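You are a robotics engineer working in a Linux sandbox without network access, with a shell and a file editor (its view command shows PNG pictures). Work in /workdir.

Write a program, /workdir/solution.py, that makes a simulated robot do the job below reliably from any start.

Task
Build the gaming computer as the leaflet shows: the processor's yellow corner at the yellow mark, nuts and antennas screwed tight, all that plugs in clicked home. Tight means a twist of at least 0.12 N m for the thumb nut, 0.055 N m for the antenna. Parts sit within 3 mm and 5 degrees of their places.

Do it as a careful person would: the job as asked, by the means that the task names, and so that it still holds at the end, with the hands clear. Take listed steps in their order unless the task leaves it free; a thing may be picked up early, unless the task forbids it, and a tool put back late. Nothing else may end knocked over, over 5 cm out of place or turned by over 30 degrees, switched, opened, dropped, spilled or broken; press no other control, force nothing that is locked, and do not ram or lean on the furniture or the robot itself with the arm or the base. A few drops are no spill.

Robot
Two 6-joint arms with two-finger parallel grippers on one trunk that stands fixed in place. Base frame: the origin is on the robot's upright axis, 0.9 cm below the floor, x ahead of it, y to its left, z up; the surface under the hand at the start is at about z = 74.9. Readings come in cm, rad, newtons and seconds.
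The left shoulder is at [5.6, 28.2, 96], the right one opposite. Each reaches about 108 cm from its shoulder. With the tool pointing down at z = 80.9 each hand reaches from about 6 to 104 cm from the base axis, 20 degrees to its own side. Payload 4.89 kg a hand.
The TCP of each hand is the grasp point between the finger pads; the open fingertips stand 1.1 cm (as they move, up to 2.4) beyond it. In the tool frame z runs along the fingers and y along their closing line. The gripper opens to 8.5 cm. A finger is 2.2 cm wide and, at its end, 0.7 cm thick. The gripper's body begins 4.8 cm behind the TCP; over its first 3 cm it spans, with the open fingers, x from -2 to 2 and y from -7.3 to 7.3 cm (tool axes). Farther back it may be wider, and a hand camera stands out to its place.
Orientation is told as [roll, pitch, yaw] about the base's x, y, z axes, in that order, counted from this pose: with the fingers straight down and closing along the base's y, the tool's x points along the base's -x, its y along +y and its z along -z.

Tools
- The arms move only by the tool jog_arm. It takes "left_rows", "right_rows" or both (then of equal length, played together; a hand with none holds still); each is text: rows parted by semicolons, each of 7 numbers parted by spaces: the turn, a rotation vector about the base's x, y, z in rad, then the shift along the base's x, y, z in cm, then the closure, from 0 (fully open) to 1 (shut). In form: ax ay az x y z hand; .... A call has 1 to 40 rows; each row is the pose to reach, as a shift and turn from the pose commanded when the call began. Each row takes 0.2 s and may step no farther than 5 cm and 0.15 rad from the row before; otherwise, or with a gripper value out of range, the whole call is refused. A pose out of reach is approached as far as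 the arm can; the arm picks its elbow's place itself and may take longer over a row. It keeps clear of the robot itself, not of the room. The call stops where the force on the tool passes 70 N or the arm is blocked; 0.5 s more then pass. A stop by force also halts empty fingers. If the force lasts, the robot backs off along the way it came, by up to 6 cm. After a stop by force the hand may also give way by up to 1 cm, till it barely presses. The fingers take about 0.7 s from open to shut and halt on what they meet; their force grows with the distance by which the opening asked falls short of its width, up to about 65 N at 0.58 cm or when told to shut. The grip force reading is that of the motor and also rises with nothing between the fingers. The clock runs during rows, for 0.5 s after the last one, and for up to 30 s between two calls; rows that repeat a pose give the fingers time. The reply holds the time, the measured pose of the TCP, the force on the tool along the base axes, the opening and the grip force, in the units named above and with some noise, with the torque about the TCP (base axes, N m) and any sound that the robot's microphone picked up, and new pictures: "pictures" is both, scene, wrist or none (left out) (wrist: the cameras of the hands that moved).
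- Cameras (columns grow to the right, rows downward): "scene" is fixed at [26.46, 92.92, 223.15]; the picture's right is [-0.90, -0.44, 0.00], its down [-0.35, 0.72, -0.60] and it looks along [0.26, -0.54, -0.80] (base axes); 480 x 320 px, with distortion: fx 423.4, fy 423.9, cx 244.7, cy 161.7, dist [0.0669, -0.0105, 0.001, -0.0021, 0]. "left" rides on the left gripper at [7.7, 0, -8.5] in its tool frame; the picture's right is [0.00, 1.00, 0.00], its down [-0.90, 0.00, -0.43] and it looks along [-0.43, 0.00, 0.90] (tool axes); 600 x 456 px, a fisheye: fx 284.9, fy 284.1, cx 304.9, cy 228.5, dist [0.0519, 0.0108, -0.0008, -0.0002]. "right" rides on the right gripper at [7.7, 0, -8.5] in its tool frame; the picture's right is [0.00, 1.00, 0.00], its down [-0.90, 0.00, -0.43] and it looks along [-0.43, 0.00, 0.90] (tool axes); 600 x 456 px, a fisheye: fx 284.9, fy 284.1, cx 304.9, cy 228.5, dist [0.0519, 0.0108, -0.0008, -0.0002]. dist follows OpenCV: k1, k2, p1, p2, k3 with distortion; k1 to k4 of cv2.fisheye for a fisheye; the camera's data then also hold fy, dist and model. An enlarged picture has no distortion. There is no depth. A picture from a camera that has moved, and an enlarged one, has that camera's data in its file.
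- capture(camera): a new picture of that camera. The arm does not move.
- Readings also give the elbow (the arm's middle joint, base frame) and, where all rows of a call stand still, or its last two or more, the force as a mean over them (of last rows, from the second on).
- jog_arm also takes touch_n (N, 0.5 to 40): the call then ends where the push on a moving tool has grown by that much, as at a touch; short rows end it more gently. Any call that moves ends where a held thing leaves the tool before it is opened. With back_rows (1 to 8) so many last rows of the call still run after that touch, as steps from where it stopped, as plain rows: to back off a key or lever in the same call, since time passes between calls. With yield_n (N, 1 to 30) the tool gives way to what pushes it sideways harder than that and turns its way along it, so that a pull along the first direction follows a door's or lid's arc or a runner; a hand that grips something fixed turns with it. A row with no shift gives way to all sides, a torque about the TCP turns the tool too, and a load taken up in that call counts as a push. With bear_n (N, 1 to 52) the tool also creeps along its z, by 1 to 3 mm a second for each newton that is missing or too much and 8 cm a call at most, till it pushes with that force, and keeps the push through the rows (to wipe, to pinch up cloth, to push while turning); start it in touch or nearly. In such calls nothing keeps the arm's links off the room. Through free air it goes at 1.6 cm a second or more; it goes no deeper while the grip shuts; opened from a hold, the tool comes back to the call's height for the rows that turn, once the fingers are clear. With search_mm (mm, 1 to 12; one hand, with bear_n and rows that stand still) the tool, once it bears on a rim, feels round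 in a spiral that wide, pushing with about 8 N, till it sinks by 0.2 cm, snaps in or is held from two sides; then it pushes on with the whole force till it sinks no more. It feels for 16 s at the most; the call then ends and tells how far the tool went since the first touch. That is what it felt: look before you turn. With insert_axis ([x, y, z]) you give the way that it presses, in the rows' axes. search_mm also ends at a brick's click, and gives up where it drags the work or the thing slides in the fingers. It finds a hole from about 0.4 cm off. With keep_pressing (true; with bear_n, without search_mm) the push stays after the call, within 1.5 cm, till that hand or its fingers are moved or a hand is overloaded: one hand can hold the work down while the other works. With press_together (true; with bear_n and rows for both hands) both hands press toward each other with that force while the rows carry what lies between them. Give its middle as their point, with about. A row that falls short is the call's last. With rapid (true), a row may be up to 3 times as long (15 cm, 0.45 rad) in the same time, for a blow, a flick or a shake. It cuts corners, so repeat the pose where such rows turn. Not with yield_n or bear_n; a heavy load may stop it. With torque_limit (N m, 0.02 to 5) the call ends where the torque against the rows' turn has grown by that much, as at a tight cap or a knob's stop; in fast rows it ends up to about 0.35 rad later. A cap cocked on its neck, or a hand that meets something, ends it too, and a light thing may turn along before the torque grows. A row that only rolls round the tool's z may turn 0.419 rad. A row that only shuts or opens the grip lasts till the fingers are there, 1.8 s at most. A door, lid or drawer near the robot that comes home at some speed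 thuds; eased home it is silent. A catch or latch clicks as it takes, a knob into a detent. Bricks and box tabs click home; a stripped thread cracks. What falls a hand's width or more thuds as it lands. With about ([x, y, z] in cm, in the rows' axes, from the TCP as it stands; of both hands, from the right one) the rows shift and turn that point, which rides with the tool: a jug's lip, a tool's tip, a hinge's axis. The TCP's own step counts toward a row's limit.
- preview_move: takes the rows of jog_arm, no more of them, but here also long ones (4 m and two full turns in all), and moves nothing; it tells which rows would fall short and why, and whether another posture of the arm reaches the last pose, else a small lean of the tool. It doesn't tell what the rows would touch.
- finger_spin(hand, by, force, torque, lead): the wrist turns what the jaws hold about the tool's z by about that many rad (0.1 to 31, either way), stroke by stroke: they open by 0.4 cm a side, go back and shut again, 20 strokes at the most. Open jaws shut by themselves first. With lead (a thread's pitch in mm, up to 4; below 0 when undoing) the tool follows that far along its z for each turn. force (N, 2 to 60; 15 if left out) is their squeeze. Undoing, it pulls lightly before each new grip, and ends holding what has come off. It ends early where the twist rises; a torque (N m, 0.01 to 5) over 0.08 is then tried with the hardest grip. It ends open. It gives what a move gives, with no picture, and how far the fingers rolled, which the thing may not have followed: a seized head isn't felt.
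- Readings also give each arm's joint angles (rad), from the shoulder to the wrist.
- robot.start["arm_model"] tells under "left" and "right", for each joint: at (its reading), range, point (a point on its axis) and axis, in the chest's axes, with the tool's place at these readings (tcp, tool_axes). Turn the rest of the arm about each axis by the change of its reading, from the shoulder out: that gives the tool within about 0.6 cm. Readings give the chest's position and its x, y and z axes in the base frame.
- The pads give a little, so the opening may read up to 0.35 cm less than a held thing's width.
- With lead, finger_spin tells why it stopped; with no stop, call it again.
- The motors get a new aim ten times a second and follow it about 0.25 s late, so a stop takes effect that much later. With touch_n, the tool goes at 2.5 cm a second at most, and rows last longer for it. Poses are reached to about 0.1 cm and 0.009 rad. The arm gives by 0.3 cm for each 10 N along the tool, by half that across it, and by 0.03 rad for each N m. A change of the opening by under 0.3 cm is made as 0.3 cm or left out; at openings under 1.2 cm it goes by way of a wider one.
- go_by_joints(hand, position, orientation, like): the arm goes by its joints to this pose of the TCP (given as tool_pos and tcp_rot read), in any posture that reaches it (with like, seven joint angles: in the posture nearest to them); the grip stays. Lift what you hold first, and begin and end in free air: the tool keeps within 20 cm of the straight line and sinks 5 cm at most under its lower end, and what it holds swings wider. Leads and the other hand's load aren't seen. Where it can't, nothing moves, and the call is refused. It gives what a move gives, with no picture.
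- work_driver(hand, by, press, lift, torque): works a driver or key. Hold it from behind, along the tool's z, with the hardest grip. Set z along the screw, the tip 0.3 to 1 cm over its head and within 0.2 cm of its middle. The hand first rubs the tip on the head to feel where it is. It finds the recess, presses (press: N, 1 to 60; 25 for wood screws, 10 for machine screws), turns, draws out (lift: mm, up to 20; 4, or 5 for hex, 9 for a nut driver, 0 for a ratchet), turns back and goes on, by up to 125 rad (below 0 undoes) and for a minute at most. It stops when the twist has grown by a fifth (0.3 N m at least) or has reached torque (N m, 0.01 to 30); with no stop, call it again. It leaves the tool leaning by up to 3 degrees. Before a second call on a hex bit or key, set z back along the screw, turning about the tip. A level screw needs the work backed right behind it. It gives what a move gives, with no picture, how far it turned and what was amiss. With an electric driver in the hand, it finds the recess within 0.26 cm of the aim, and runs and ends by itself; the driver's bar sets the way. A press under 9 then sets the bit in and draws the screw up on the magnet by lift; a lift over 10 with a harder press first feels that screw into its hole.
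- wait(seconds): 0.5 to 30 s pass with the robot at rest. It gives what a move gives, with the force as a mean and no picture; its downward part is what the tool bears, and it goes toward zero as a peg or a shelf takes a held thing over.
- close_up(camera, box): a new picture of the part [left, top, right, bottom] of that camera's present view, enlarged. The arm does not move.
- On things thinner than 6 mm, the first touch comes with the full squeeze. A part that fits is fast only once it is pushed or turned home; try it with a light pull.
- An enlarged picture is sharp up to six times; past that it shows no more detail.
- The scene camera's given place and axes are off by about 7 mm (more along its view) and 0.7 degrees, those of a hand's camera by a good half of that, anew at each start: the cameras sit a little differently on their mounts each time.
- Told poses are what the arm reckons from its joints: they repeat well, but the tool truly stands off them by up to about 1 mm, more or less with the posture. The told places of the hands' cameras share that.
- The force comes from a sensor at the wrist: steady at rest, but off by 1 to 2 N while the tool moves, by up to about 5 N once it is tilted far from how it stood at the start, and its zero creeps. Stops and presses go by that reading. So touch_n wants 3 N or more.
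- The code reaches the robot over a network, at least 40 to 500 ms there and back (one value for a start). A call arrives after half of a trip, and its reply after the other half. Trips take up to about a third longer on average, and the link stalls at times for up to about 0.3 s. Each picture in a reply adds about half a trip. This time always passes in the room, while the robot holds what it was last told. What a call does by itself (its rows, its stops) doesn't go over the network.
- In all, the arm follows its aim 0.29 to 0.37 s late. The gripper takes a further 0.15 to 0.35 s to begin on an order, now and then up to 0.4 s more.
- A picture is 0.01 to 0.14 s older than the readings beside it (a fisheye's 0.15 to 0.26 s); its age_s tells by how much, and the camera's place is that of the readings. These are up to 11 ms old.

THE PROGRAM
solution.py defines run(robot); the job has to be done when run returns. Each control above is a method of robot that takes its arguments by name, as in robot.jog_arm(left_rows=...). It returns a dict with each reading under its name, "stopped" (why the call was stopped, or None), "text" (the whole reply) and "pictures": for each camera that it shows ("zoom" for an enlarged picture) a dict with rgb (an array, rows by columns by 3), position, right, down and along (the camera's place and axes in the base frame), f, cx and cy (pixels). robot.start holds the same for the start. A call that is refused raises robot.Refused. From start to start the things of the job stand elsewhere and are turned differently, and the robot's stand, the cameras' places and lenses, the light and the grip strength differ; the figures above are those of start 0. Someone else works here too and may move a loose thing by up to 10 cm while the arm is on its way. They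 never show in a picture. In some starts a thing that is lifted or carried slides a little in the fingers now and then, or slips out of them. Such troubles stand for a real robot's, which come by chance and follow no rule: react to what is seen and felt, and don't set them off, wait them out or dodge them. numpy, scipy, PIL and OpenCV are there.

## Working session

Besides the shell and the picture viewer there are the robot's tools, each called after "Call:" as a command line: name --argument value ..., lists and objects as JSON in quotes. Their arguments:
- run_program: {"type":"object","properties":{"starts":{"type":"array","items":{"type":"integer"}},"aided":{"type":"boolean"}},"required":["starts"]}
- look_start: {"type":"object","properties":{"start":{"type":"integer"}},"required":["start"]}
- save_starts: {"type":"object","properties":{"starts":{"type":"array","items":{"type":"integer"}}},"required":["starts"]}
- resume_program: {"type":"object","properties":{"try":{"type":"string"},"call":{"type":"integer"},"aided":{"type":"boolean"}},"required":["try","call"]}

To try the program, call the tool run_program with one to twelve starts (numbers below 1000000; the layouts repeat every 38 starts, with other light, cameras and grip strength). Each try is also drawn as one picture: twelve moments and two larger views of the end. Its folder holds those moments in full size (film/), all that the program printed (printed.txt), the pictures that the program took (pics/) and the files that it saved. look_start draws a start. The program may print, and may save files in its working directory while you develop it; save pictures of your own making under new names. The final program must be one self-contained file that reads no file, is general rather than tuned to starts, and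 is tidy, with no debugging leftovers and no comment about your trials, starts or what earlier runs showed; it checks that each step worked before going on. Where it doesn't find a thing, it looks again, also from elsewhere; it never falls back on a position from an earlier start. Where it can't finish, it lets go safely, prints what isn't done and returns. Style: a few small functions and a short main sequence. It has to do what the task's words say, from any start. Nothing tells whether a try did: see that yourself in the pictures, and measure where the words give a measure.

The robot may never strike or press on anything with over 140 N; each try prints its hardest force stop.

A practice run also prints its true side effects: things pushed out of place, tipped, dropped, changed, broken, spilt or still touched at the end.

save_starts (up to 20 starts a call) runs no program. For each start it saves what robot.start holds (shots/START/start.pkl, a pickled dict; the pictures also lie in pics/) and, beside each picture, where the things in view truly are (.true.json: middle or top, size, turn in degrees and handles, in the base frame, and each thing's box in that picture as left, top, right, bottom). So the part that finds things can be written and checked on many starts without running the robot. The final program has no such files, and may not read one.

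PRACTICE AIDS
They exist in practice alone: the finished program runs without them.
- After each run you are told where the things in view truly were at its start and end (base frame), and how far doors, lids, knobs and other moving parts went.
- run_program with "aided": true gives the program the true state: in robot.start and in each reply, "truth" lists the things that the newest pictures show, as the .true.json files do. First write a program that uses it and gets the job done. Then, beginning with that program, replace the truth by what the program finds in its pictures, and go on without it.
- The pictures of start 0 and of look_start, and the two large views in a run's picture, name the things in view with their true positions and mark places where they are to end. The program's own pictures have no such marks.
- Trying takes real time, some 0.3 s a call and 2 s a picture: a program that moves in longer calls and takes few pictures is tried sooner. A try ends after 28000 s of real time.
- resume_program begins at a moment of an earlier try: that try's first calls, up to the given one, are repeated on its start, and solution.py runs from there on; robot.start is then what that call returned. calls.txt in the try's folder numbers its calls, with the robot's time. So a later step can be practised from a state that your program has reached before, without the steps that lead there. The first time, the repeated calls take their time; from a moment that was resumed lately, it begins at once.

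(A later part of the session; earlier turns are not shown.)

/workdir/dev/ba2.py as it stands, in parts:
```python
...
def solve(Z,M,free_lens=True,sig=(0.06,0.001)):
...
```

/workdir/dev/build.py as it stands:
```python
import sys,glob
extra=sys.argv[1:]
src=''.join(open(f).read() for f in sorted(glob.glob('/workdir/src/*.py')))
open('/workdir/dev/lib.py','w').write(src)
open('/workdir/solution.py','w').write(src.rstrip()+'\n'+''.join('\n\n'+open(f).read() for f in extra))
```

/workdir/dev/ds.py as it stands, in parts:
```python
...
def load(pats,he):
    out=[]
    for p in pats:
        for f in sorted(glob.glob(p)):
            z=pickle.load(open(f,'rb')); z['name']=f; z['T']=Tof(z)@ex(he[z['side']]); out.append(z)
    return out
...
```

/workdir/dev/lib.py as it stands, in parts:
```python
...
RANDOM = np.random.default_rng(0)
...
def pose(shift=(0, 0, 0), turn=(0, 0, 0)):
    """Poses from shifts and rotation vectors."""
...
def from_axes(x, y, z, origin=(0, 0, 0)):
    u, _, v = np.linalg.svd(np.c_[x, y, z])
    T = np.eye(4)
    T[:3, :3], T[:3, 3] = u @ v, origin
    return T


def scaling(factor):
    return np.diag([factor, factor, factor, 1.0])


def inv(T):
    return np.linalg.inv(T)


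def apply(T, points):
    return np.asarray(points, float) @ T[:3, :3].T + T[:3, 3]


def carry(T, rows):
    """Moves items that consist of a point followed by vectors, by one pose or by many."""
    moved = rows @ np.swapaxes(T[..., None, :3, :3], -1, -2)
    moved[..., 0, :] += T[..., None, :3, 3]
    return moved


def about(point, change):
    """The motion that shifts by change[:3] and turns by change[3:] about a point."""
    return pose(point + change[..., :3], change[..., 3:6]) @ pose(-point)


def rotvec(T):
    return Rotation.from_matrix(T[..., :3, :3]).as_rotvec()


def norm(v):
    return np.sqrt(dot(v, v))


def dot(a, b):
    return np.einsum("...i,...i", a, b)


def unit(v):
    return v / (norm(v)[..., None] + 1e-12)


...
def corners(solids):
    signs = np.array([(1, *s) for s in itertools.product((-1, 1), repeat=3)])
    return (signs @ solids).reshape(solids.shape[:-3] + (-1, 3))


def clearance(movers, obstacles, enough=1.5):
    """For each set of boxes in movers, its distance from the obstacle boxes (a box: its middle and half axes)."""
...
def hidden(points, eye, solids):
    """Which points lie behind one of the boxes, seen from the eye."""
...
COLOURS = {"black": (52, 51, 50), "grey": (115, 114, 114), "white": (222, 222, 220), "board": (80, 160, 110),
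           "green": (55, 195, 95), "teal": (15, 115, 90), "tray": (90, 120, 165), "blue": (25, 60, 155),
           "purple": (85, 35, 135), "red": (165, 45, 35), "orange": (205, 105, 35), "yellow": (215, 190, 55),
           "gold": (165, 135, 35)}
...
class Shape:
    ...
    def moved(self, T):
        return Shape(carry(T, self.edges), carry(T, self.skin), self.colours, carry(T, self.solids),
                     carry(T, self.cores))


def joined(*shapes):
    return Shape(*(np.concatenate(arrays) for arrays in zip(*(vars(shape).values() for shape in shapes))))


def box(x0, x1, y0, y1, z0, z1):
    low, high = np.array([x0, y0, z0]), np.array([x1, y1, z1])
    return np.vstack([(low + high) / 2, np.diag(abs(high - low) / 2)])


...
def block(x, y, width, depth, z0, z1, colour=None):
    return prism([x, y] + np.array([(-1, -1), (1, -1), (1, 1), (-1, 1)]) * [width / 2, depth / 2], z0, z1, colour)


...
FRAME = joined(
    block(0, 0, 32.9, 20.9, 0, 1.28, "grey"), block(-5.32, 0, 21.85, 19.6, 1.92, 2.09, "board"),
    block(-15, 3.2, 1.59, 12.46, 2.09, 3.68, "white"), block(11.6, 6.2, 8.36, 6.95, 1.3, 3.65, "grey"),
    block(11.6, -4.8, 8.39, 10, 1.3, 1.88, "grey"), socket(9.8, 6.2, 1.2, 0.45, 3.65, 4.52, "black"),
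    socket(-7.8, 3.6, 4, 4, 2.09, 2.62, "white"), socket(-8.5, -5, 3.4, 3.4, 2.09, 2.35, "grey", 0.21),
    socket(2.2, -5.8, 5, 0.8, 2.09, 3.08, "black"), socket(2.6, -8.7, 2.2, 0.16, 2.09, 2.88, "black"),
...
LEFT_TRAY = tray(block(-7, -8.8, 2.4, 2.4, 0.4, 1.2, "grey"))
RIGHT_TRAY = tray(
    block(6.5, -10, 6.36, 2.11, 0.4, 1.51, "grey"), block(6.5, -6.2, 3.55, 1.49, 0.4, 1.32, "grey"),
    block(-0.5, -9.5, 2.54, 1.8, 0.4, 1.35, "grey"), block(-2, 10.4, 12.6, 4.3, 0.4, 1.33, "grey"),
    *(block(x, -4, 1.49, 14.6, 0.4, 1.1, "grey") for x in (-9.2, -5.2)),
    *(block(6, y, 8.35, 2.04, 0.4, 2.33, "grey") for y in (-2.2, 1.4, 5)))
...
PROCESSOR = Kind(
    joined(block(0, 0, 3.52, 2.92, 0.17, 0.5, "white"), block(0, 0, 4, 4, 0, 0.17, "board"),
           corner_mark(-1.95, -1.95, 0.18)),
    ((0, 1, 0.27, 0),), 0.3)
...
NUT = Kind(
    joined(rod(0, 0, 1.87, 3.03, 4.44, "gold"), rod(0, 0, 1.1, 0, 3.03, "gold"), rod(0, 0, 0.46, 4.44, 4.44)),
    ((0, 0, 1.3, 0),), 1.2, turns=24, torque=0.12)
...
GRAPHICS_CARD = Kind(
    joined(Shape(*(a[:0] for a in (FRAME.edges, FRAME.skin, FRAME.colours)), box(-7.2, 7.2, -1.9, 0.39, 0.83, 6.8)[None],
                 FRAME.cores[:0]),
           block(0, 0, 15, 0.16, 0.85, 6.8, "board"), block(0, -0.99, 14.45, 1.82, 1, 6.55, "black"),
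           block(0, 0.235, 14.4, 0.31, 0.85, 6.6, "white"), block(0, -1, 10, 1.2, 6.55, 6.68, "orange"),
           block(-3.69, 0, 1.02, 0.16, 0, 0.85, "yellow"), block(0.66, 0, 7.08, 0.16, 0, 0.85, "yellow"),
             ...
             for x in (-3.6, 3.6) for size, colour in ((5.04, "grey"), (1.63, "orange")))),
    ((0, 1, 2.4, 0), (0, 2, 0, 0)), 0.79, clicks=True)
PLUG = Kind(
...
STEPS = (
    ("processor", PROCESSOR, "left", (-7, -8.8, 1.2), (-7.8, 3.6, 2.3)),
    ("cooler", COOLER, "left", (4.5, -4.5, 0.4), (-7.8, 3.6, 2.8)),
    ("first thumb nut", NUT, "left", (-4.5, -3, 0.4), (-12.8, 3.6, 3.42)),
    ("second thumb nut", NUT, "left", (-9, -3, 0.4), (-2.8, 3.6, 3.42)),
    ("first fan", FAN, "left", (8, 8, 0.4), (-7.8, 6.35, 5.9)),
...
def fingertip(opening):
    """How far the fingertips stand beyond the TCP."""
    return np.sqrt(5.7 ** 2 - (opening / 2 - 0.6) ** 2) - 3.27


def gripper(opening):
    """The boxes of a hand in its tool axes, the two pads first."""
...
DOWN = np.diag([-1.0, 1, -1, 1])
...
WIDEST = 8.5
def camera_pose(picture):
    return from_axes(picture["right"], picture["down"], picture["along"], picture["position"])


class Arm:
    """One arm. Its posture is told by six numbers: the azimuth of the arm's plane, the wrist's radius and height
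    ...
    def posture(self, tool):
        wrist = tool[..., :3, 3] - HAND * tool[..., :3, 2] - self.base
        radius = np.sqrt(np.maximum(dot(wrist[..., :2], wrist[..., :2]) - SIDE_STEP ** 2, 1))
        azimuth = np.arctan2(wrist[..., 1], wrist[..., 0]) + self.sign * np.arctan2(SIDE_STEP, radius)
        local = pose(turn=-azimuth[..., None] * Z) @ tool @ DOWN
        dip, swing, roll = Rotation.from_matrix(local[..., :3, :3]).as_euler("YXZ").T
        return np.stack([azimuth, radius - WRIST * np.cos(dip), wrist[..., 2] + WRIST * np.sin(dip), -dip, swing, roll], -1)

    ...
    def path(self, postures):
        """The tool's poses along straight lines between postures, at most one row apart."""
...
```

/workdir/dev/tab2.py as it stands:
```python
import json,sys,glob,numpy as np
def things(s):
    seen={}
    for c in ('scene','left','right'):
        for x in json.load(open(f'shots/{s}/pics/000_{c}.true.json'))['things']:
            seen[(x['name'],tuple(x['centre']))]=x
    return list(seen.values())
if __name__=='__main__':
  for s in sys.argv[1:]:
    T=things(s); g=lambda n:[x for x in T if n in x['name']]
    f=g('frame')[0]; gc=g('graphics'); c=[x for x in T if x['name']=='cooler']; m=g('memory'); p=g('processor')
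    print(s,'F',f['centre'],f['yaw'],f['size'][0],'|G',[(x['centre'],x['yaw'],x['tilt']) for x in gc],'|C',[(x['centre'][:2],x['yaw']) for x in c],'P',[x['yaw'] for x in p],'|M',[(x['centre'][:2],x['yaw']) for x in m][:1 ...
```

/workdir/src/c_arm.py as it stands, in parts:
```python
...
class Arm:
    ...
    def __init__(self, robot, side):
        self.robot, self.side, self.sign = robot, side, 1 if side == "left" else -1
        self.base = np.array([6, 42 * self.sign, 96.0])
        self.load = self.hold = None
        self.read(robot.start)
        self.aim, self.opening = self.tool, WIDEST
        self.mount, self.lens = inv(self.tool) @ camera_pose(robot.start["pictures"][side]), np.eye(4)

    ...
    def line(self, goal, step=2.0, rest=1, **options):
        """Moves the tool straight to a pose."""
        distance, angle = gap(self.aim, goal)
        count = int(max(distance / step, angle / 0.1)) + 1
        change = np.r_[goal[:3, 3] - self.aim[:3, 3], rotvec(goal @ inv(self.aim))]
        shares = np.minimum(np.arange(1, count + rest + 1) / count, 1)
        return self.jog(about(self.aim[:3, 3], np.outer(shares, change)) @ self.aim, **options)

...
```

View /workdir/dev/m.png

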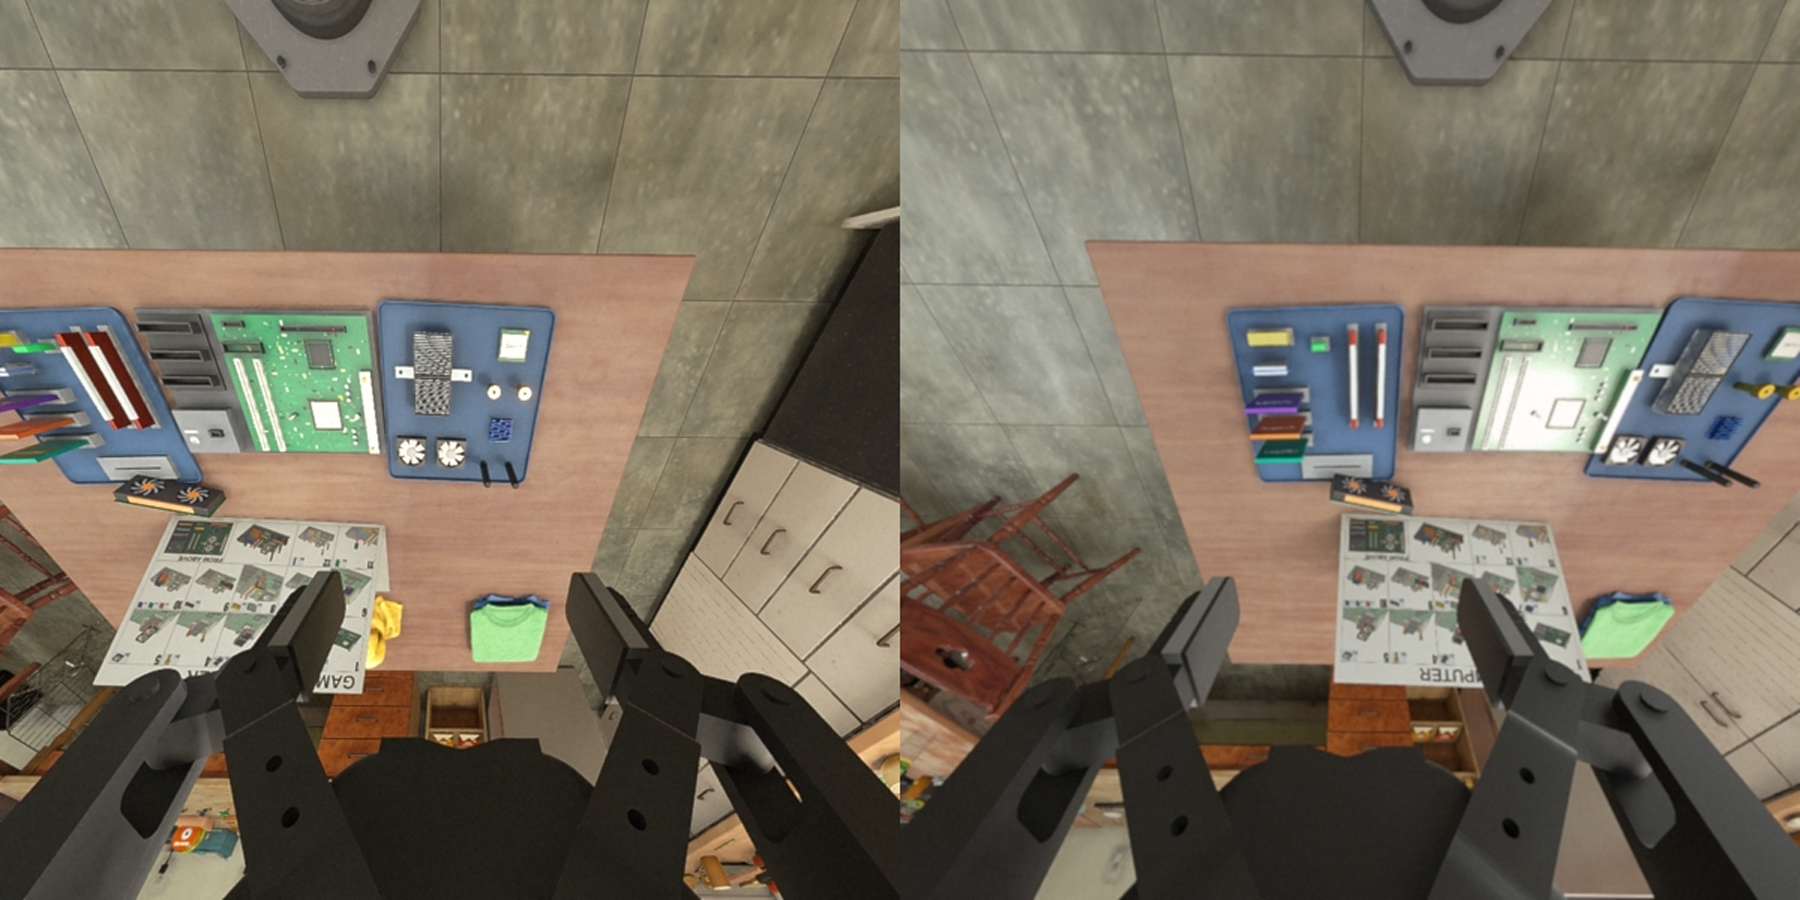

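```bash
cd /workdir/dev; python - <<'E'
from lib import *
import pickle
np.set_printoptions(precision=2,suppress=True)
st,out=pickle.load(open('../runs/010_start0/survey.pkl','rb'))
he=[np.array([-0.1822,0.3488,-0.0698,0.0035,-0.0032,-0.0035]),np.array([0.1413,-0.1614,-0.3714,-0.0089,-0.0011,-0.0056])]
P=[]
for a in [((172,517),(441,513)),((385,525),(650,522)),((95,686),(436,683)),((362,693),(692,690))]:
    A=0;b=0
    for (z,_),h,uv in zip(out,he,a):
        T=camera_pose(z)@pose(h[:3],h[3:]); d=unit(T[:3,:3]@[(uv[0]/1.5-z['cx'])/z['f'],(uv[1]/1.5-z['cy'])/z['f'],1]); M=np.eye(3)-np.outer(d,d); A=A+M;b=b+M@T[:3,3]
    P.append(np.linalg.solve(A,b)); print(P[-1])
print(norm(P[0]-P[1]),norm(P[0]-P[2]),norm(P[2]-P[3]),norm(P[1]-P[3]))
E
cd /workdir; cat > src/e_plan.py <<'E'
# ---------------------------------------------------------------------------------------------------- planning

SLACK = 0.7
TILTS = np.radians(np.arange(-60, 61, 7.5))


@dataclass
class Grips:
    """Ways to hold a part: the tool's pose in the part's axes, the width between the jaws, the way out of the
    grip, what it costs, and whether the part can be mounted so."""
    tool: np.ndarray
    width: np.ndarray
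    out: np.ndarray
    cost: np.ndarray
    mounts: np.ndarray

    def __getitem__(self, which):
        return Grips(*(values[which] for values in vars(self).values()))

    def hands(self):
        """The boxes of the hand as it comes, with the jaws a little open, and of its pads once they are shut."""
        made = {w: np.concatenate([gripper(w + SLACK), gripper(w + 0.2)[:2]]) for w in set(np.ravel(self.width))}
        return np.array([made[w] for w in np.ravel(self.width)]).reshape(-1, 16, 4, 3)


def side_grips(solid, axis, out, bite):
    """Grips that close along an axis of a box and come in over one of its sides."""
    half, closing = norm(solid[1:]), np.eye(3)[axis]
    sideways, width = np.cross(closing, out), 2 * half[axis]
    room = max(half @ abs(sideways) - 1.2, 0)
    count = int(room / 1.4 + 0.3)
    for offset, tilt, sign in itertools.product(np.arange(-count, count + 1) * room / max(count, 1), TILTS, (1, -1)):
        along = np.sin(tilt) * sideways - np.cos(tilt) * out
        pad = solid[0] + offset * sideways + (half @ abs(out) - bite + 1.1 * (np.cos(tilt) + abs(np.sin(tilt)))) * out
        tool = from_axes(np.cross(sign * closing, along), sign * closing, along, pad + (1.1 - fingertip(width)) * along)
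        yield tool, width, out * (bite + 2), 2 * tilt ** 2 + 0.15 * offset ** 2


@functools.lru_cache(None)
def grips_of(part):
    kind, rows = part.kind, []
    mounting = {(index, axis): (bite * part.scale, cost) for index, axis, bite, cost in kind.grips}
    for (index, solid), axis, out in itertools.product(enumerate(part.shape.solids[:2]), range(3), (X, Y, Z, -X, -Y, -Z)):
        size = 2 * norm(solid[1:])
        if out[axis] == 0 and 0.4 < size[axis] < WIDEST - SLACK and (np.delete(size, axis).min() > 0.6 or kind is PROCESSOR
                                                                     or (index, axis) in mounting):
            mounts = out[2] > 0 and (index, axis) in mounting
            bite, extra = mounting[index, axis] if mounts else (np.clip(size @ abs(out) - 0.25, 0.25, 2.2), 1)
            rows += [(tool, width, way, cost + extra if mounts else cost / 4 + extra, mounts and cost < 4)
                     for tool, width, way, cost in side_grips(solid, axis, out, bite)]
    grips = Grips(*map(np.array, zip(*rows)))
    return grips[clearance(carry(grips.tool, grips.hands()), part.shape.cores, 0.1) > 0.01]


def grip_costs(arm, grips, place, obstacles, rise):
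    """What each grip costs with the part at a place and in each of its alike turns; infinite where it can't be."""
    hands, costs = grips.hands(), np.full((len(place), len(grips.cost)), np.inf)
    for row, T in zip(costs, place):
        tools = T @ grips.tool
        spare = np.minimum(arm.spare(tools), arm.spare(pose(rise * Z) @ tools))
        ok = np.nonzero((spare > 0) & (grips.out @ T[2, :3] > 0.6 * norm(grips.out)))[0]
        if len(ok):
            solids = arm.solids(tools[ok], hands[ok])
            room = np.minimum(clearance(solids[:, [0, 1, 2, 3, 14, 15]], obstacles, 0.6),
                              clearance(np.delete(solids, [0, 1, 2, 3, 14, 15], 1), obstacles, 0.9) - 0.2)
            roll = np.maximum(abs(arm.posture(tools[ok])[:, 5]) - 1.5, 0)
            cost = grips.cost[ok] / 2 + 0.12 * np.maximum(3 - spare[ok], 0) ** 2 + 1.5 * (0.6 - room) + 0.1 * roll ** 2
            row[ok] = np.where(room > 0.08, cost, np.inf)
    return costs


E
cat > src/d_world.py <<'E'
# ------------------------------------------------------------------------------------------------------ things

LEAN = 0.45
LEAFLET = block(0, 15.5, 42, 31, -0.3, 0, "white").moved(pose(turn=(np.pi / 2 - LEAN) * X))


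class Thing:
    def __init__(self, name, shape, scale, place):
        self.name, self.shape, self.scale, self.pose = name, shape.moved(scaling(scale)), scale, place
        self.middle = (corners(self.shape.solids).min(0) + corners(self.shape.solids).max(0)) / 2

    @property
    def centre(self):
        return apply(self.pose, self.middle)

    @property
    def solids(self):
        return carry(self.pose, self.shape.solids)


class Part(Thing):
    def __init__(self, name, kind, holder, nest, seat):
        super().__init__(name, kind.shape, holder.scale, holder.pose @ pose(np.multiply(nest, holder.scale)))
        self.kind, self.holder, self.seat = kind, holder, pose(np.multiply(seat, holder.scale))
        self.turns = pose(turn=np.outer(np.arange(kind.turns) * 2 * np.pi / kind.turns, Z))
        self.done = False


E
sed -i 's/((0, 1, 2.4, 0), (0, 2, 0, 0)), 0.79/((0, 1, 2.4, 0),), 0.79/' src/b_shapes.py
python dev/build.py; cat > dev/layout.py <<'E'
import sys,os,pickle,types
sys.path.insert(0,'/workdir/dev'); os.chdir('/workdir')
from lib import *
from tab2 import things
np.set_printoptions(precision=2,suppress=True,linewidth=200)
def truth(s):
    T=things(s); g=lambda n:[x for x in T if x['name']==n]
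    f=g('computer frame')[0]; k=f['size'][0]/33; z=f['foot_top_z'][0]
    P=lambda x:pose([*x['centre'][:2],z],np.radians(x['yaw'])*Z)
    return k,P(f),P(g('cooler')[0])@pose([-4.5*k,4.5*k,0]),P(g('sound card')[0])@pose([-6.5*k,6.2*k,0]),g('graphics card')[0]
def layout(s):
    k,F,L,R,gc=truth(s); z=F[2,3]
    frame=Thing('frame',FRAME,k,F); trays=dict(left=Thing('l',LEFT_TRAY,k,L),right=Thing('r',RIGHT_TRAY,k,R))
    parts=[Part(n,kd,trays[t],a,b) for n,kd,t,a,b in STEPS]
    g=parts[11]; t=np.radians(gc['tilt'])
    if t>1: t=np.pi/2
    g.pose=pose([*gc['centre'][:2],z+1.15*k if t>1 else gc['centre'][2]],np.radians(gc['yaw'])*Z)@pose(turn=t*X)@pose(-g.middle)
    r=types.SimpleNamespace(start=pickle.load(open(f'shots/{s}/start.pkl','rb')))
    return k,frame,trays,parts,[Arm(r,x) for x in('left','right')]
if __name__=='__main__':
  import time
  for s in map(int,sys.argv[1:]):
    k,frame,trays,parts,arms=layout(s); out=[]; t0=time.time()
    for p in parts:
        obs=np.concatenate([box(40,200,-99,99,0,frame.pose[2,3])[None]]+[t.solids for t in [frame,*trays.values(),*parts] if t is not p])
        G=grips_of(p); M=G[G.mounts]; seat=frame.pose@p.seat
        a=[grip_costs(A,M,p.pose@p.turns,obs,3) for A in arms]; b=[grip_costs(A,M,pose(.25*Z)@seat@p.turns,obs,3) for A in arms]
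        c=np.array([x.min(0)+y.min(0) for x,y in zip(a,b)]); i,j=np.unravel_index(c.argmin(),c.shape)
        if np.isfinite(c.min()): 
            t='%s%d'%('LR'[i],round(np.degrees(np.arccos(-M.tool[j,2,2]))))
            if p.kind.torque: t+='/%.0f'%max(A.spare(pose(seat[:3,3]+Z*(5.5 if p.kind is NUT else 8.5))@DOWN) for A in arms)
        else:
            t='**'+('s' if min(grip_costs(A,G,p.pose@p.turns,obs,3).min() for A in arms)==np.inf else '')+('d' if np.min(b)==np.inf else '')
        out.append(p.name.split()[-1][:3]+':'+t); p.pose=seat
    print(s,' '.join(out),flush=True)
E
time python dev/layout.py $(seq 0 25)
```

```text
[101.87 -25.77  75.38]
[103.64  16.55  75.39]
[116.84 -26.02 101.48]
[118.84  15.66 101.24]
42.35670061712578 30.087417280986077 41.72967846405306 30.010257229545047
0 pro:L0 coo:L0 nut:L0/11 nut:L0/7 fan:L0 fan:L0 sin:L0 sti:R7 sti:R15 mod:R7 car:R0 car:R8 dri:R0 dri:R0 dri:R0 plu:R0 ant:L0/6 ant:L0/16
1 pro:L0 coo:L0 nut:L0/8 nut:L7/2 fan:L7 fan:L0 sin:L0 sti:R15 sti:R15 mod:R7 car:R0 car:**s dri:R0 dri:R0 dri:R7 plu:R15 ant:L0/4 ant:L0/13
2 pro:L8 coo:L7 nut:L15/25 nut:L7/19 fan:L0 fan:L15 sin:L23 sti:R0 sti:R7 mod:R0 car:R0 car:R0 dri:R0 dri:R7 dri:R0 plu:R0 ant:L7/29 ant:L23/22
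3 pro:L0 coo:L0 nut:L0/21 nut:L0/13 fan:L0 fan:L0 sin:L0 sti:R7 sti:R15 mod:R7 car:R0 car:** dri:R15 dri:R15 dri:R15 plu:R23 ant:L0/24 ant:L0/20
4 pro:L0 coo:L0 nut:L0/19 nut:L0/11 fan:L0 fan:L0 sin:L0 sti:R7 sti:R15 mod:R0 car:R0 car:**s dri:R23 dri:R23 dri:R23 plu:R30 ant:L0/23 ant:L0/17
5 pro:L8 coo:L30 nut:L23/-6 nut:L7/3 fan:L15 fan:L23 sin:L15 sti:R7 sti:R15 mod:R7 car:R15 car:R38 dri:R0 dri:R0 dri:R0 plu:R0 ant:L38/-6 ant:L23/-7
6 pro:L15 coo:L15 nut:L23/-6 nut:L7/1 fan:L23 fan:L15 sin:L7 sti:L30 sti:L45 mod:** car:** car:**s dri:R15 dri:R23 dri:R23 plu:R8 ant:L38/-11 ant:L23/-5
7 pro:L0 coo:L0 nut:L0/9 nut:L0/18 fan:L0 fan:L0 sin:L0 sti:L7 sti:L15 mod:L15 car:L23 car:**s dri:R15 dri:R30 dri:R23 plu:L0 ant:L0/8 ant:L0/4
8 pro:L8 coo:L7 nut:L15/-2 nut:L0/7 fan:L15 fan:L0 sin:L0 sti:R0 sti:R15 mod:R0 car:R0 car:** dri:R0 dri:R0 dri:R0 plu:R0 ant:L23/-5 ant:L7/1
9 pro:L0 coo:L0 nut:L0/15 nut:L0/6 fan:L0 fan:L0 sin:L0 sti:R7 sti:R15 mod:R7 car:R0 car:R8 dri:R23 dri:R15 dri:R15 plu:L30 ant:L0/19 ant:L0/17
10 pro:L0 coo:L0 nut:L0/16 nut:L0/10 fan:L0 fan:L0 sin:L0 sti:R15 sti:R15 mod:R15 car:R0 car:**s dri:R0 dri:R0 dri:R0 plu:R7 ant:L0/13 ant:L0/22
11 pro:L0 coo:L0 nut:L0/19 nut:L0/10 fan:L0 fan:L0 sin:L0 sti:R0 sti:R15 mod:R0 car:R0 car:**s dri:R23 dri:R7 dri:R15 plu:R23 ant:L0/22 ant:L0/22
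12 pro:L0 coo:L0 nut:L0/17 nut:L0/11 fan:L0 fan:L0 sin:L0 sti:L15 sti:** mod:** car:** car:**s dri:R30 dri:R30 dri:R30 plu:L30 ant:L0/22 ant:L0/16
13 pro:L8 coo:L15 nut:L7/2 nut:L15/4 fan:L15 fan:L7 sin:L0 sti:R7 sti:R15 mod:R7 car:R0 car:**s dri:R0 dri:R0 dri:R0 plu:R0 ant:L15/-1 ant:L0/7
14 pro:L0 coo:L0 nut:L0/29 nut:L0/20 fan:L0 fan:L0 sin:L0 sti:L0 sti:L7 mod:L23 car:R30 car:**s dri:L38 dri:L45 dri:L45 plu:L7 ant:L0/31 ant:L0/29
15 pro:L0 coo:L0 nut:L0/9 nut:L0/4 fan:L0 fan:L0 sin:L0 sti:R7 sti:R15 mod:R0 car:R0 car:**s dri:R0 dri:R0 dri:R0 plu:R7 ant:L0/5 ant:L0/14
16 pro:L0 coo:L0 nut:L0/7 nut:L0/3 fan:L7 fan:L0 sin:L0 sti:R15 sti:R15 mod:R15 car:R0 car:**s dri:R0 dri:R0 dri:R0 plu:R7 ant:L7/3 ant:L0/13
17 pro:L8 coo:L7 nut:L15/-3 nut:L0/4 fan:L15 fan:L7 sin:L0 sti:R7 sti:R15 mod:R7 car:R7 car:**s dri:R0 dri:R0 dri:R7 plu:R0 ant:L30/-8 ant:L15/-2
18 pro:** coo:L15 nut:L23/-6 nut:L15/-2 fan:L23 fan:L15 sin:L0 sti:R15 sti:R15 mod:R15 car:R0 car:** dri:R0 dri:R0 dri:R0 plu:R0 ant:L38/-12 ant:L15/-3
19 pro:L0 coo:L0 nut:L0/19 nut:L0/13 fan:L0 fan:L0 sin:L0 sti:L15 sti:L15 mod:L45 car:** car:**s dri:R30 dri:R30 dri:R38 plu:L23 ant:L0/23 ant:L0/15
20 pro:L0 coo:L0 nut:L0/21 nut:L0/12 fan:L0 fan:L0 sin:L0 sti:R0 sti:R15 mod:R0 car:R0 car:** dri:R15 dri:R8 dri:R8 plu:R8 ant:L0/21 ant:L0/24
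21 pro:** coo:L15 nut:L23/11 nut:L15/5 fan:L15 fan:L23 sin:** sti:R7 sti:R7 mod:R23 car:R30 car:** dri:R38 dri:R45 dri:R45 plu:R15 ant:L15/16 ant:L38/8
22 pro:L0 coo:L0 nut:L0/18 nut:L0/12 fan:L0 fan:L0 sin:L0 sti:R7 sti:R15 mod:R0 car:R0 car:**s dri:R0 dri:R0 dri:R7 plu:R7 ant:L0/15 ant:L0/23
23 pro:L0 coo:L0 nut:L0/15 nut:L0/10 fan:L0 fan:L0 sin:L7 sti:R0 sti:R0 mod:R7 car:R15 car:**s dri:R15 dri:R30 dri:R23 plu:R0 ant:L0/19 ant:L15/10
24 pro:L8 coo:L7 nut:L15/19 nut:L7/14 fan:L7 fan:L23 sin:L23 sti:R7 sti:R15 mod:R7 car:R7 car:**s dri:R15 dri:R30 dri:R23 plu:R0 ant:L15/24 ant:L30/15
25 pro:** coo:R15 nut:L23/21 nut:L15/16 fan:L15 fan:L30 sin:** sti:R15 sti:R0 mod:R15 car:R7 car:R0 dri:R7 dri:R23 dri:R15 plu:R0 ant:L23/25 ant:L45/15
real	0m58.381s
user	1m29.441s
sys	0m0.940s
```

```bash
cd /workdir; sed -i 's/^LEAN = 0.45$//; s/^LEAFLET = .*/LEAFLET = block(0, 15.3, 42, 29.7, -0.3, 0, "white").moved(pose(turn=np.pi \/ 3 * X))/' src/d_world.py
cat > src/f_vision.py <<'E'
# ------------------------------------------------------------------------------------------------------ vision

DIRECTIONS = 8


def hue_plane(rgb):
    """A colour's place in the plane of hue and saturation, and the logarithm of its brightness."""
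    red, green, blue = np.moveaxis(np.asarray(rgb, np.float32), -1, 0)
    value = np.maximum(np.maximum(red, green), blue) + 12
    return np.stack([red - (green + blue) / 2, 0.87 * (green - blue)], -1) / value[..., None], np.log(value)


class View:
    """An enlarged picture from a hand's camera, with the boxes of the arms that may hide things in it."""

    def __init__(self, picture, arm, blockers):
        self.rgb, self.arm, self.blockers = picture["rgb"], arm, blockers
        self.focal, self.middle, self.told = picture["f"], np.array([picture["cx"], picture["cy"]]), camera_pose(picture)
        self.size = np.array(self.rgb.shape[1::-1])
        self.image = cv2.GaussianBlur(np.sqrt(self.rgb.astype(np.float32) + 12), (0, 0), 0.8)
        self.grain = max(0.12, 2 * float(np.median(norm(np.diff(self.image[::4], axis=1)))))

    @property
    def pose(self):
        return self.told @ self.arm.lens

    @property
    def tool(self):
        return self.told @ inv(self.arm.mount)

    def pixels(self, points):
        """Where points, given in the camera's axes, are in the picture."""
        return self.middle + self.focal * points[..., :2] / np.maximum(points[..., 2:], 1)

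    def shows(self, pixels):
        return ((pixels > 4) & (pixels < self.size - 5)).all(-1)

    @functools.cached_property
    def evidence(self):
        """For each named colour and each direction of an edge, how much every pixel speaks for it."""
        hue, light = hue_plane(cv2.GaussianBlur(self.rgb, (0, 0), 0.8))
        layers = []
        for colour in COLOURS.values():
            own_hue, own_light = hue_plane(colour)
            paler = dot(hue - own_hue, own_hue / max(norm(own_hue), 0.2))
            miss = (dot(hue - own_hue, hue - own_hue) - 0.6 * paler ** 2) / 0.13 ** 2 + (light - own_light) ** 2 / 0.5 ** 2
            likely = np.exp(-miss / 2)
            layers.append(np.minimum(np.log(0.35 + 0.65 * likely / min(likely.mean() + 0.01, 0.2)), 1.5))
        slopes = [cv2.Sobel(self.image, -1, *order) / 8 for order in ((1, 0), (0, 1))]
        strength = dot(slopes[0], slopes[0]) + dot(slopes[1], slopes[1])
        for angle in np.arange(DIRECTIONS) * np.pi / DIRECTIONS:
            across = float(np.cos(angle)) * slopes[1] - float(np.sin(angle)) * slopes[0]
            layers.append((dot(across, across) / (strength + 1e-9)) ** 8 * strength / (strength + self.grain ** 2))
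        free = np.ones(self.rgb.shape[:2], np.float32)
        for outline in corners(carry(inv(self.pose), self.blockers)[:, None]):
            if outline[:, 2].min() > 1:
                cv2.fillConvexPoly(free, cv2.convexHull(self.pixels(outline).astype(np.int32)), 0)
        return np.array(layers, np.float32), free

    def softened(self, blur):
        """The evidence at a size that forgives a miss of so many pixels, and the factor that it was shrunk by."""
        layers, free = self.evidence
        shrink, soft = min(1, 1.2 / blur), []
        for index, layer in enumerate(layers):
            if index >= len(COLOURS):
                layer = cv2.dilate(layer, np.ones((2 * round(blur / 2) + 1,) * 2, np.uint8))
                layer = layer - 0.7 * cv2.blur(layer, (int(12 * blur) + 9,) * 2)
            small = cv2.resize(layer * free, None, fx=shrink, fy=shrink, interpolation=cv2.INTER_AREA)
            soft.append(cv2.GaussianBlur(small, (0, 0), 0.8))
        return np.array(soft), shrink

    def crossings(self, pixels, tangents, reach):
        """Across each model edge: the offsets of the picture's edges and their strengths, in half pixels' steps."""
        normals, offsets = tangents[:, ::-1] * [-1, 1], np.arange(-reach - 1, reach + 1.1, 0.5)
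        lines = pixels[:, None] + offsets[:, None] * normals[:, None]
        profile = np.mean([cv2.remap(self.image, (lines + s * tangents[:, None]).astype(np.float32), None, cv2.INTER_LINEAR,
                                     borderMode=cv2.BORDER_REPLICATE) for s in (-3, -1, 1, 3)], 0)
        slope = norm(profile[:, 2:] - profile[:, :-2])
        before, peak, after = slope[:, :-2], slope[:, 1:-1], slope[:, 2:]
        fine = np.clip(0.25 * (before - after) / (before + after - 2 * peak - 1e-6), -0.25, 0.25)
        return offsets[2:-2] + fine, (peak > before) * (peak >= after) * peak ** 2 / (peak ** 2 + self.grain ** 2)


def outlined(edges):
    """Which edge samples, given in a camera's axes, are creases that face it or lie on the outline."""
    a, b = dot(edges[..., 0, :], edges[..., 2, :]) < 0, dot(edges[..., 0, :], edges[..., 3, :]) < 0
    bend = dot(edges[..., 2, :], edges[..., 3, :]) / dot(edges[..., 2, :], edges[..., 2, :])
    return np.where((bend > 0.5) & (bend < 0.999), a ^ b, a | b)


def bare(shape):
    """Edge and skin samples without those that the shape itself covers."""
    axes = shape.cores[:, 1:] / dot(shape.cores[:, 1:], shape.cores[:, 1:])[..., None]

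    def outside(points):
        return (abs(np.tensordot(points, axes, (1, 2)) - dot(shape.cores[:, :1], axes)).max(2) > 0.99).all(1)

    open_edges = outside(shape.edges[:, 0] + 0.05 * shape.edges[:, 3])
    open_skin = np.all([outside(shape.skin[:, 0] + d * unit(shape.skin[:, 1])) for d in (0.05, 0.35, 0.7)], 0)
    return shape.edges[open_edges], shape.skin[open_skin], shape.colours[open_skin]


def likeness(views, shape, poses, slack, samples=120):
    """How well the shape's colours and edges fit the pictures at each pose, give or take slack cm."""
    edges, skin, colours = bare(shape)
    area = norm(skin[:, 1])
    chosen = RANDOM.choice(len(skin), samples, p=area / area.sum())
    skin, colours = skin[chosen], np.array([list(COLOURS).index(name) for name in colours[chosen]])
    edges = edges[RANDOM.permutation(len(edges))[:samples]]
    sums = np.zeros((2, 2, len(poses)))
    for view in views:
        local = (inv(view.pose) @ poses).astype(np.float32)
        layers, shrink = view.softened(max(slack * view.focal / np.median(norm(local[:, :3, 3])), 1))

        def tally(layer, pixels, counts):
            column, row = np.clip((pixels + 0.5) * shrink, 0, np.array(layers.shape[:0:-1]) - 1).astype(int).transpose(2, 0, 1)
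            inside = counts & view.shows(pixels)
            return (layers[layer, row, column] * inside).sum(1), (inside.sum(1) + counts.sum(1)) / 2 + 1

        for part in np.array_split(np.arange(len(poses)), len(poses) * samples // 200000 + 1):
            faces, lines = carry(local[part], skin.astype(np.float32)), carry(local[part], edges.astype(np.float32))
            sums[0][:, part] += tally(colours, view.pixels(faces[:, :, 0]), dot(faces[:, :, 0], faces[:, :, 1]) < 0)
            pixels = view.pixels(lines[:, :, 0])
            run = view.pixels(lines[:, :, 0] + 0.1 * lines[:, :, 1]) - pixels
            direction = np.rint(np.arctan2(run[..., 1], run[..., 0]) * DIRECTIONS / np.pi).astype(int) % DIRECTIONS
            sums[1][:, part] += tally(len(COLOURS) + direction, pixels, outlined(lines))
    return sums[0, 0] / sums[0, 1] + 3 * sums[1, 0] / sums[1, 1]


def search(views, shape, poses, jitter):
    """The likeliest poses near a coarse set of guesses, best first, with their scores. jitter: how far off a guess
    may be, as a shift, a turn and a change of size."""
    middle, slack = corners(shape.solids).mean(0), max(jitter[:3])
    scores = likeness(views, shape, poses, slack)
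    for share, kept in ((1, 60), (0.6, 30), (0.35, 15), (0.2, 8), (0.1, 5)):
        poses = np.repeat(poses[np.argsort(-scores)[:kept], None], 2400 // kept, 1)
        change = RANDOM.normal(size=poses.shape[:2] + (7,)) * np.multiply(jitter, share)
        change[:, 0] = 0
        poses = about(poses[..., :3, :3] @ middle + poses[..., :3, 3], change) @ poses
        poses[..., :3, :3] *= 1 + change[..., 6, None, None]
        scores = likeness(views, shape, poses.reshape(-1, 4, 4), 0.6 * share * slack, 300).reshape(len(poses), -1)
        poses, scores = poses[np.arange(len(poses)), scores.argmax(1)], scores.max(1)
    return poses[np.argsort(-scores)], np.sort(scores)[::-1]


def edge_rows(view, shape, blockers, place, nudged):
    """The model's visible edge samples in one picture: pixels, tangents, and how they move with each unknown."""
    edges = carry(place, shape.edges)
    seen = np.nonzero(outlined(edges) & view.shows(view.pixels(edges[:, 0])) & (edges[:, 0, 2] > 2))[0]
    facing = dot(edges[seen, :1], edges[seen, 2:]) < 0
    solids = np.concatenate([carry(place, shape.cores), carry(inv(view.pose), blockers)])
    seen = seen[~hidden(edges[seen, 0] + 0.03 * (edges[seen, 2:] * facing[..., None]).sum(1), np.zeros(3), solids)]
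    points, pixels = shape.edges[seen, 0], view.pixels(edges[seen, 0])
    tangents = unit(view.pixels(edges[seen, 0] + 0.01 * edges[seen, 1]) - pixels)
    slopes = np.array([dot(view.pixels(apply(T, points)) - pixels, tangents[:, ::-1] * [-1, 1]) for T in nudged]).T
    return pixels, tangents, slopes, np.hypot(0.7, 0.02 * view.focal / edges[seen, 0, 2])


def best_start(strengths, slopes):
    """Of many random values of the unknowns, those that put most model edges on edges of the pictures."""
    rows = RANDOM.permutation(len(slopes))[:700]
    strengths, slopes = strengths[rows].astype(np.float32), 2 * slopes[rows]
    guesses, length = np.zeros((1, slopes.shape[1])), strengths.shape[1]
    for share in (1, 0.5, 0.25, 0.12, 0.06, 0.03):
        steps = RANDOM.normal(size=(3000 // len(guesses),) + guesses.shape)
        guesses = np.vstack([guesses, *(guesses + share * steps * RANDOM.uniform(0.1, 1.3, steps.shape[:2] + (1,)))])
        blur = max(2.5, 0.2 * share * np.median(norm(slopes)))
        table = np.minimum(cv2.GaussianBlur(strengths, (0, 1), blur) * 2.5 * blur, 1)
        table = np.pad(table - table.mean(1, keepdims=True), ((0, 0), (1, 1)))
        columns = np.clip(guesses @ slopes.T + length / 2 + 1, 0, length + 1).astype(int)
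        scores = table[np.arange(len(rows)), columns].mean(1) - 0.004 * dot(guesses, guesses)
        guesses = guesses[np.argsort(-scores)[:40]]
    return guesses[0]


def fit(sightings, places, sigma, wide=True):
    """Fits unknowns, each near zero within its sigma, so that model edges lie on the pictures' edges.

    sightings: (view, shape, boxes that may hide it). places(x): each shape's pose in its camera's axes.
    Returns the unknowns and the share of the model's edges that were found."""
    x, nudges = np.zeros(len(sigma)), 0.01 * np.eye(len(sigma))
    for stage in range(3):
        variants = np.array([places((x + nudge) * sigma) for nudge in nudges])
        rows = [(sighting[0], *edge_rows(*sighting, T, variants[:, n]))
                for n, (sighting, T) in enumerate(zip(sightings, places(x * sigma)))]
        rows = [row for row in rows if len(row[1])]
        if sum(len(row[1]) for row in rows) < 12:
            return x * sigma, 0.0
        slopes, doubt = 100 * np.vstack([row[3] for row in rows]), np.hstack([row[4] for row in rows])
        reach = int(np.clip(3 * np.percentile(norm(slopes), 80), 6, 90)) if wide and stage == 0 else 6
        offsets, strengths = map(np.vstack, zip(*(view.crossings(pixels, tangents, reach) for view, pixels, tangents, *_ in rows)))
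        step = best_start(strengths, slopes) if wide and stage == 0 else np.zeros(len(x))
        for width in (2, 1.5, 1.2, 1, 0.9, 0.9, 0.9):
            weights = strengths * np.exp(-0.5 * ((offsets - (slopes @ step)[:, None]) / (width * doubt[:, None])) ** 2)
            found = weights.sum(1)
            weighted = slopes.T * 0.15 * found / (found + 0.15) / doubt ** 2
            step = np.linalg.solve(weighted @ slopes + np.eye(len(x)), weighted @ ((weights * offsets).sum(1) / (found + 1e-9)) - x)
        x = x + step
    return x * sigma, float(np.minimum(found, 1).mean())


E
python dev/build.py; cat > dev/vt.py <<'E'
from layout import *
import time
def pin(p,f=260,size=600):
    u,v=np.meshgrid(np.arange(size)-size/2,np.arange(size*.8)-size*.45); x,y=u/f,v/f; r=np.hypot(x,y)+1e-9; t=np.arctan(r); k=p['dist']; td=t*(1+k[0]*t**2+k[1]*t**4+k[2]*t**6+k[3]*t**8)
    return dict(p,rgb=cv2.remap(p['rgb'],(p['cx']+p['f']*td*x/r).astype('f'),(p['cy']+p['fy']*td*y/r).astype('f'),2),f=f,cx=size/2,cy=size*.45)
def draw(view,items,up=1.,blockers=None):
    im=cv2.resize((255*(view.rgb/255.)**.8).astype(np.uint8),None,fx=up,fy=up,interpolation=2)
    for shape,T,*c in items:
        P=inv(view.pose)@T; px,tn,*_=edge_rows(view,shape,view.blockers if blockers is None else blockers,P,[P])
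        for p,t in zip(px,tn): cv2.line(im,tuple(np.rint(((p+.5)*up-.5-t*1.5)*16).astype(int).tolist()),tuple(np.rint(((p+.5)*up-.5+t*1.5)*16).astype(int).tolist()),c[0] if c else (255,0,255),1,8,4)
    return im
def tile(ims,n):
    h=max(i.shape[0] for i in ims);w=max(i.shape[1] for i in ims); ims=[np.pad(i,((0,h-i.shape[0]),(0,w-i.shape[1]),(0,0))) for i in ims]
    while len(ims)%n: ims.append(ims[0]*0)
    return np.vstack([np.hstack(ims[i:i+n]) for i in range(0,len(ims),n)])
def save(im): cv2.imwrite('/workdir/dev/m.png',np.ascontiguousarray(im[...,::-1]))
def grid(xs,ys,z,yaws):
    g=np.array(np.meshgrid(xs,ys,[z],yaws)).reshape(4,-1).T; return pose(g[:,:3],g[:,3:]*Z)
def err(T,R,k):
    s=norm(T[:3,0]); return '%s %.1f %.3f'%((T-R)[:3,3].round(1),np.degrees(rotvec(T@scaling(1/s)@inv(R))[2]),s-k)
if __name__=='__main__':
  ims=[]
  for s in map(int,sys.argv[1:]):
    k,frame,trays,parts,arms=layout(s); st=arms[0].robot.start; t0=time.time()
    B=np.concatenate([a.solids(a.tool[None])[0] for a in arms]); V=[View(pin(st['pictures'][a.side]),a,B) for a in arms]
    P,sc=search(V,FRAME,grid(np.arange(62,100,3),np.arange(-30,40,3),74,np.arange(0,6.28,.2)),[1.2,1.2,.6,0,0,.08,.03])
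    out=[f'{s} F {err(P[0],frame.pose,k)} {sc[0]:.2f}']; it=[(FRAME,P[0])]
    for side,sg in(('left',1),('right',-1)):
        S=joined(dict(left=LEFT_TRAY,right=RIGHT_TRAY)[side],*(kd.shape.moved(pose(a)) for n,kd,t,a,b in STEPS if t==side and kd is not GRAPHICS_CARD))
        Q,sc=search(V[:1] if sg>0 else V[1:],S,grid(np.arange(62,100,2.5),P[0][1,3]+sg*np.arange(12,48,2.5),P[0][2,3],-1.57+np.arange(-.6,.61,.15))@scaling(norm(P[0][:3,0])),[1,1,.3,0,0,.06,0])
        out.append(f'| {err(Q[0],trays[side].pose,k)} {sc[0]:.2f}'); it.append((S,Q[0]))
    print(*out,'%.1fs'%(time.time()-t0),flush=True)
    ims+=[draw(v,it) for v in V]
  save(tile(ims[:6],3))
E
python dev/vt.py $(seq 0 25)
```

```text
0 F [-0.1  0.  -0.8] -0.7 0.002 1.84 | [-0.1  0.4 -0.1] -1.0 0.002 1.72 | [-0.  -0.3 -0.6] -0.5 0.002 1.66 7.1s
1 F [ 0.5 -0.2 -1.3] -0.6 0.016 1.26 | [ 0.3  0.4 -0.9] -1.0 0.016 1.32 | [ 1.  -0.4 -1.4] 0.1 0.016 1.34 6.9s
2 F [ 0.4 -0.4 -0.3] 0.2 0.001 1.53 | [ 0.3 -0.3  0.1] -1.4 0.001 1.77 | [ 0.3 -0.6 -0.3] 0.5 0.001 1.38 6.8s
3 F [ 0.1 -0.1  0.2] -0.6 0.006 1.43 | [-0.  -0.   0.5] 0.5 0.006 1.73 | [ 0.2  0.1 -0. ] -0.1 0.006 1.51 6.8s
4 F [-0.2 -0.4 -0.7] 0.3 -0.014 1.21 | [-0.9 -1.3 -0.1] -0.6 -0.014 1.35 | [-0.6 -0.1  0. ] 0.4 -0.014 1.59 7.1s
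5 F [ 0.3  0.  -0.5] -1.0 0.019 1.30 | [-0.2  0.9 -0.4] 1.0 0.019 1.47 | [ 1.  -0.2 -0.8] 0.6 0.019 1.55 6.9s
6 F [ 0.8 -0.2 -0.8] -0.3 0.012 0.82 | [ 0.5  0.3 -0.5] -0.1 0.012 1.49 | [ 1.3 -0.2 -0.8] -0.3 0.012 1.21 7.0s
7 F [-0.1 -0.3 -0.9] -0.6 0.008 1.56 | [ 0.   0.1 -0.8] -0.5 0.008 1.64 | [ 0.8 -0.1 -1.3] 0.5 0.008 1.26 6.9s
8 F [ 0.5 -0.2 -0.6] -0.3 0.001 1.34 | [ 0.7  0.5 -0.3] 1.1 0.001 1.69 | [ 0.2 -0.3 -0.3] 1.3 0.001 1.63 6.8s
9 F [-0.9 -0.3  0.4] -0.6 -0.021 1.10 | [ 0.2 -0.9  0.3] 0.0 -0.021 1.52 | [-1.   0.3  0.5] -0.7 -0.021 1.60 6.5s
10 F [-0.2 -0.4 -0.2] -0.0 -0.004 1.69 | [-0.2 -0.6 -0.1] -0.0 -0.004 1.70 | [ 0.2 -0.4 -0.1] -0.4 -0.004 1.34 6.4s
11 F [ 0.2 -0.2 -0.4] -0.5 -0.006 1.47 | [-0.2 -0.2 -0.2] 1.2 -0.006 1.87 | [ 0.1 -0.2 -0.1] -0.0 -0.006 1.58 6.4s
12 F [ 0.1 -0.3 -1. ] 0.5 -0.005 1.28 | [-0.4 -0.1 -0.6] 0.8 -0.005 1.70 | [ 0.2 -0.3 -0.4] 0.2 -0.005 1.48 6.5s
13 F [ 0.1 -0.1 -0.6] -0.3 -0.010 1.34 | [ 0.1  0.3 -0.3] -0.0 -0.010 1.47 | [ 0.2 -0.  -0.6] -0.4 -0.010 1.60 6.6s
14 F [0.2 0.  0. ] 0.1 0.005 1.41 | [ 0.1 -0.  -0. ] -0.2 0.005 1.62 | [-0.  -0.2 -0.1] 0.2 0.005 1.27 6.7s
15 F [-0.2 -0.2 -0.6] -0.1 -0.002 1.53 | [-0.5 -0.1 -0.2] -0.2 -0.002 1.62 | [ 0.2 -0.  -0.7] -0.5 -0.002 1.55 6.5s
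16 F [ 0.3  0.1 -0.5] 0.2 0.007 1.32 | [0.5 0.5 0.2] -0.3 0.007 1.51 | [-0.4 -0.3 -0.1] -0.7 0.007 1.40 6.5s
17 F [-0.9  0.7  0.5] 0.0 -0.026 0.73 | [-0.1 -0.3  0.3] 0.2 -0.026 1.63 | [-2.  -1.1  0.7] 4.9 -0.026 0.21 6.5s
18 F [-0.5 -0.  -0.1] 1.5 -0.015 1.08 | [-0.7 -0.3 -0.2] 0.2 -0.015 1.71 | [-0.2  0.1  0.6] 0.1 -0.015 1.38 6.4s
19 F [ 0.4 -0.6 -0.3] 0.7 -0.015 1.22 | [-0.1 -0.   0.6] 0.5 -0.015 1.24 | [-0.  -0.2  0. ] 0.3 -0.015 1.35 6.2s
20 F [ 0.5  0.  -1. ] 0.6 0.016 1.24 | [ 0.2  0.6 -1.3] 1.3 0.016 1.67 | [ 0.8 -0.7 -0.5] 0.8 0.016 1.26 6.3s
21 F [-0.2  0.2 -0.5] -0.1 -0.003 1.33 | [-0.4 -0.  -0.1] -0.1 -0.003 1.52 | [-0.6 -0.2  0.1] -0.7 -0.003 1.46 6.3s
22 F [-0.4  0.3  0.2] -0.4 -0.016 1.34 | [-0.7  0.2  0.5] -0.5 -0.016 1.57 | [0.2 0.3 1.1] -1.2 -0.016 1.40 6.4s
23 F [ 0.   0.2 -0.3] -0.6 -0.005 1.44 | [ 0.5 -0.   0.1] -1.1 -0.005 1.63 | [-0.3 -0.2  0.1] 1.0 -0.005 1.18 6.7s
24 F [-0.5 -0.1  0.3] 0.1 -0.007 1.26 | [-0.  -0.1  0.6] 0.7 -0.007 1.80 | [-0.7  0.2  0.5] -0.3 -0.007 1.39 6.7s
25 F [-0.2 -0.1  0.7] -0.1 -0.004 1.33 | [ 0.1 -0.3  0.5] -0.5 -0.004 1.59 | [-0.   0.2  0.6] -0.4 -0.004 1.32 6.6s
```

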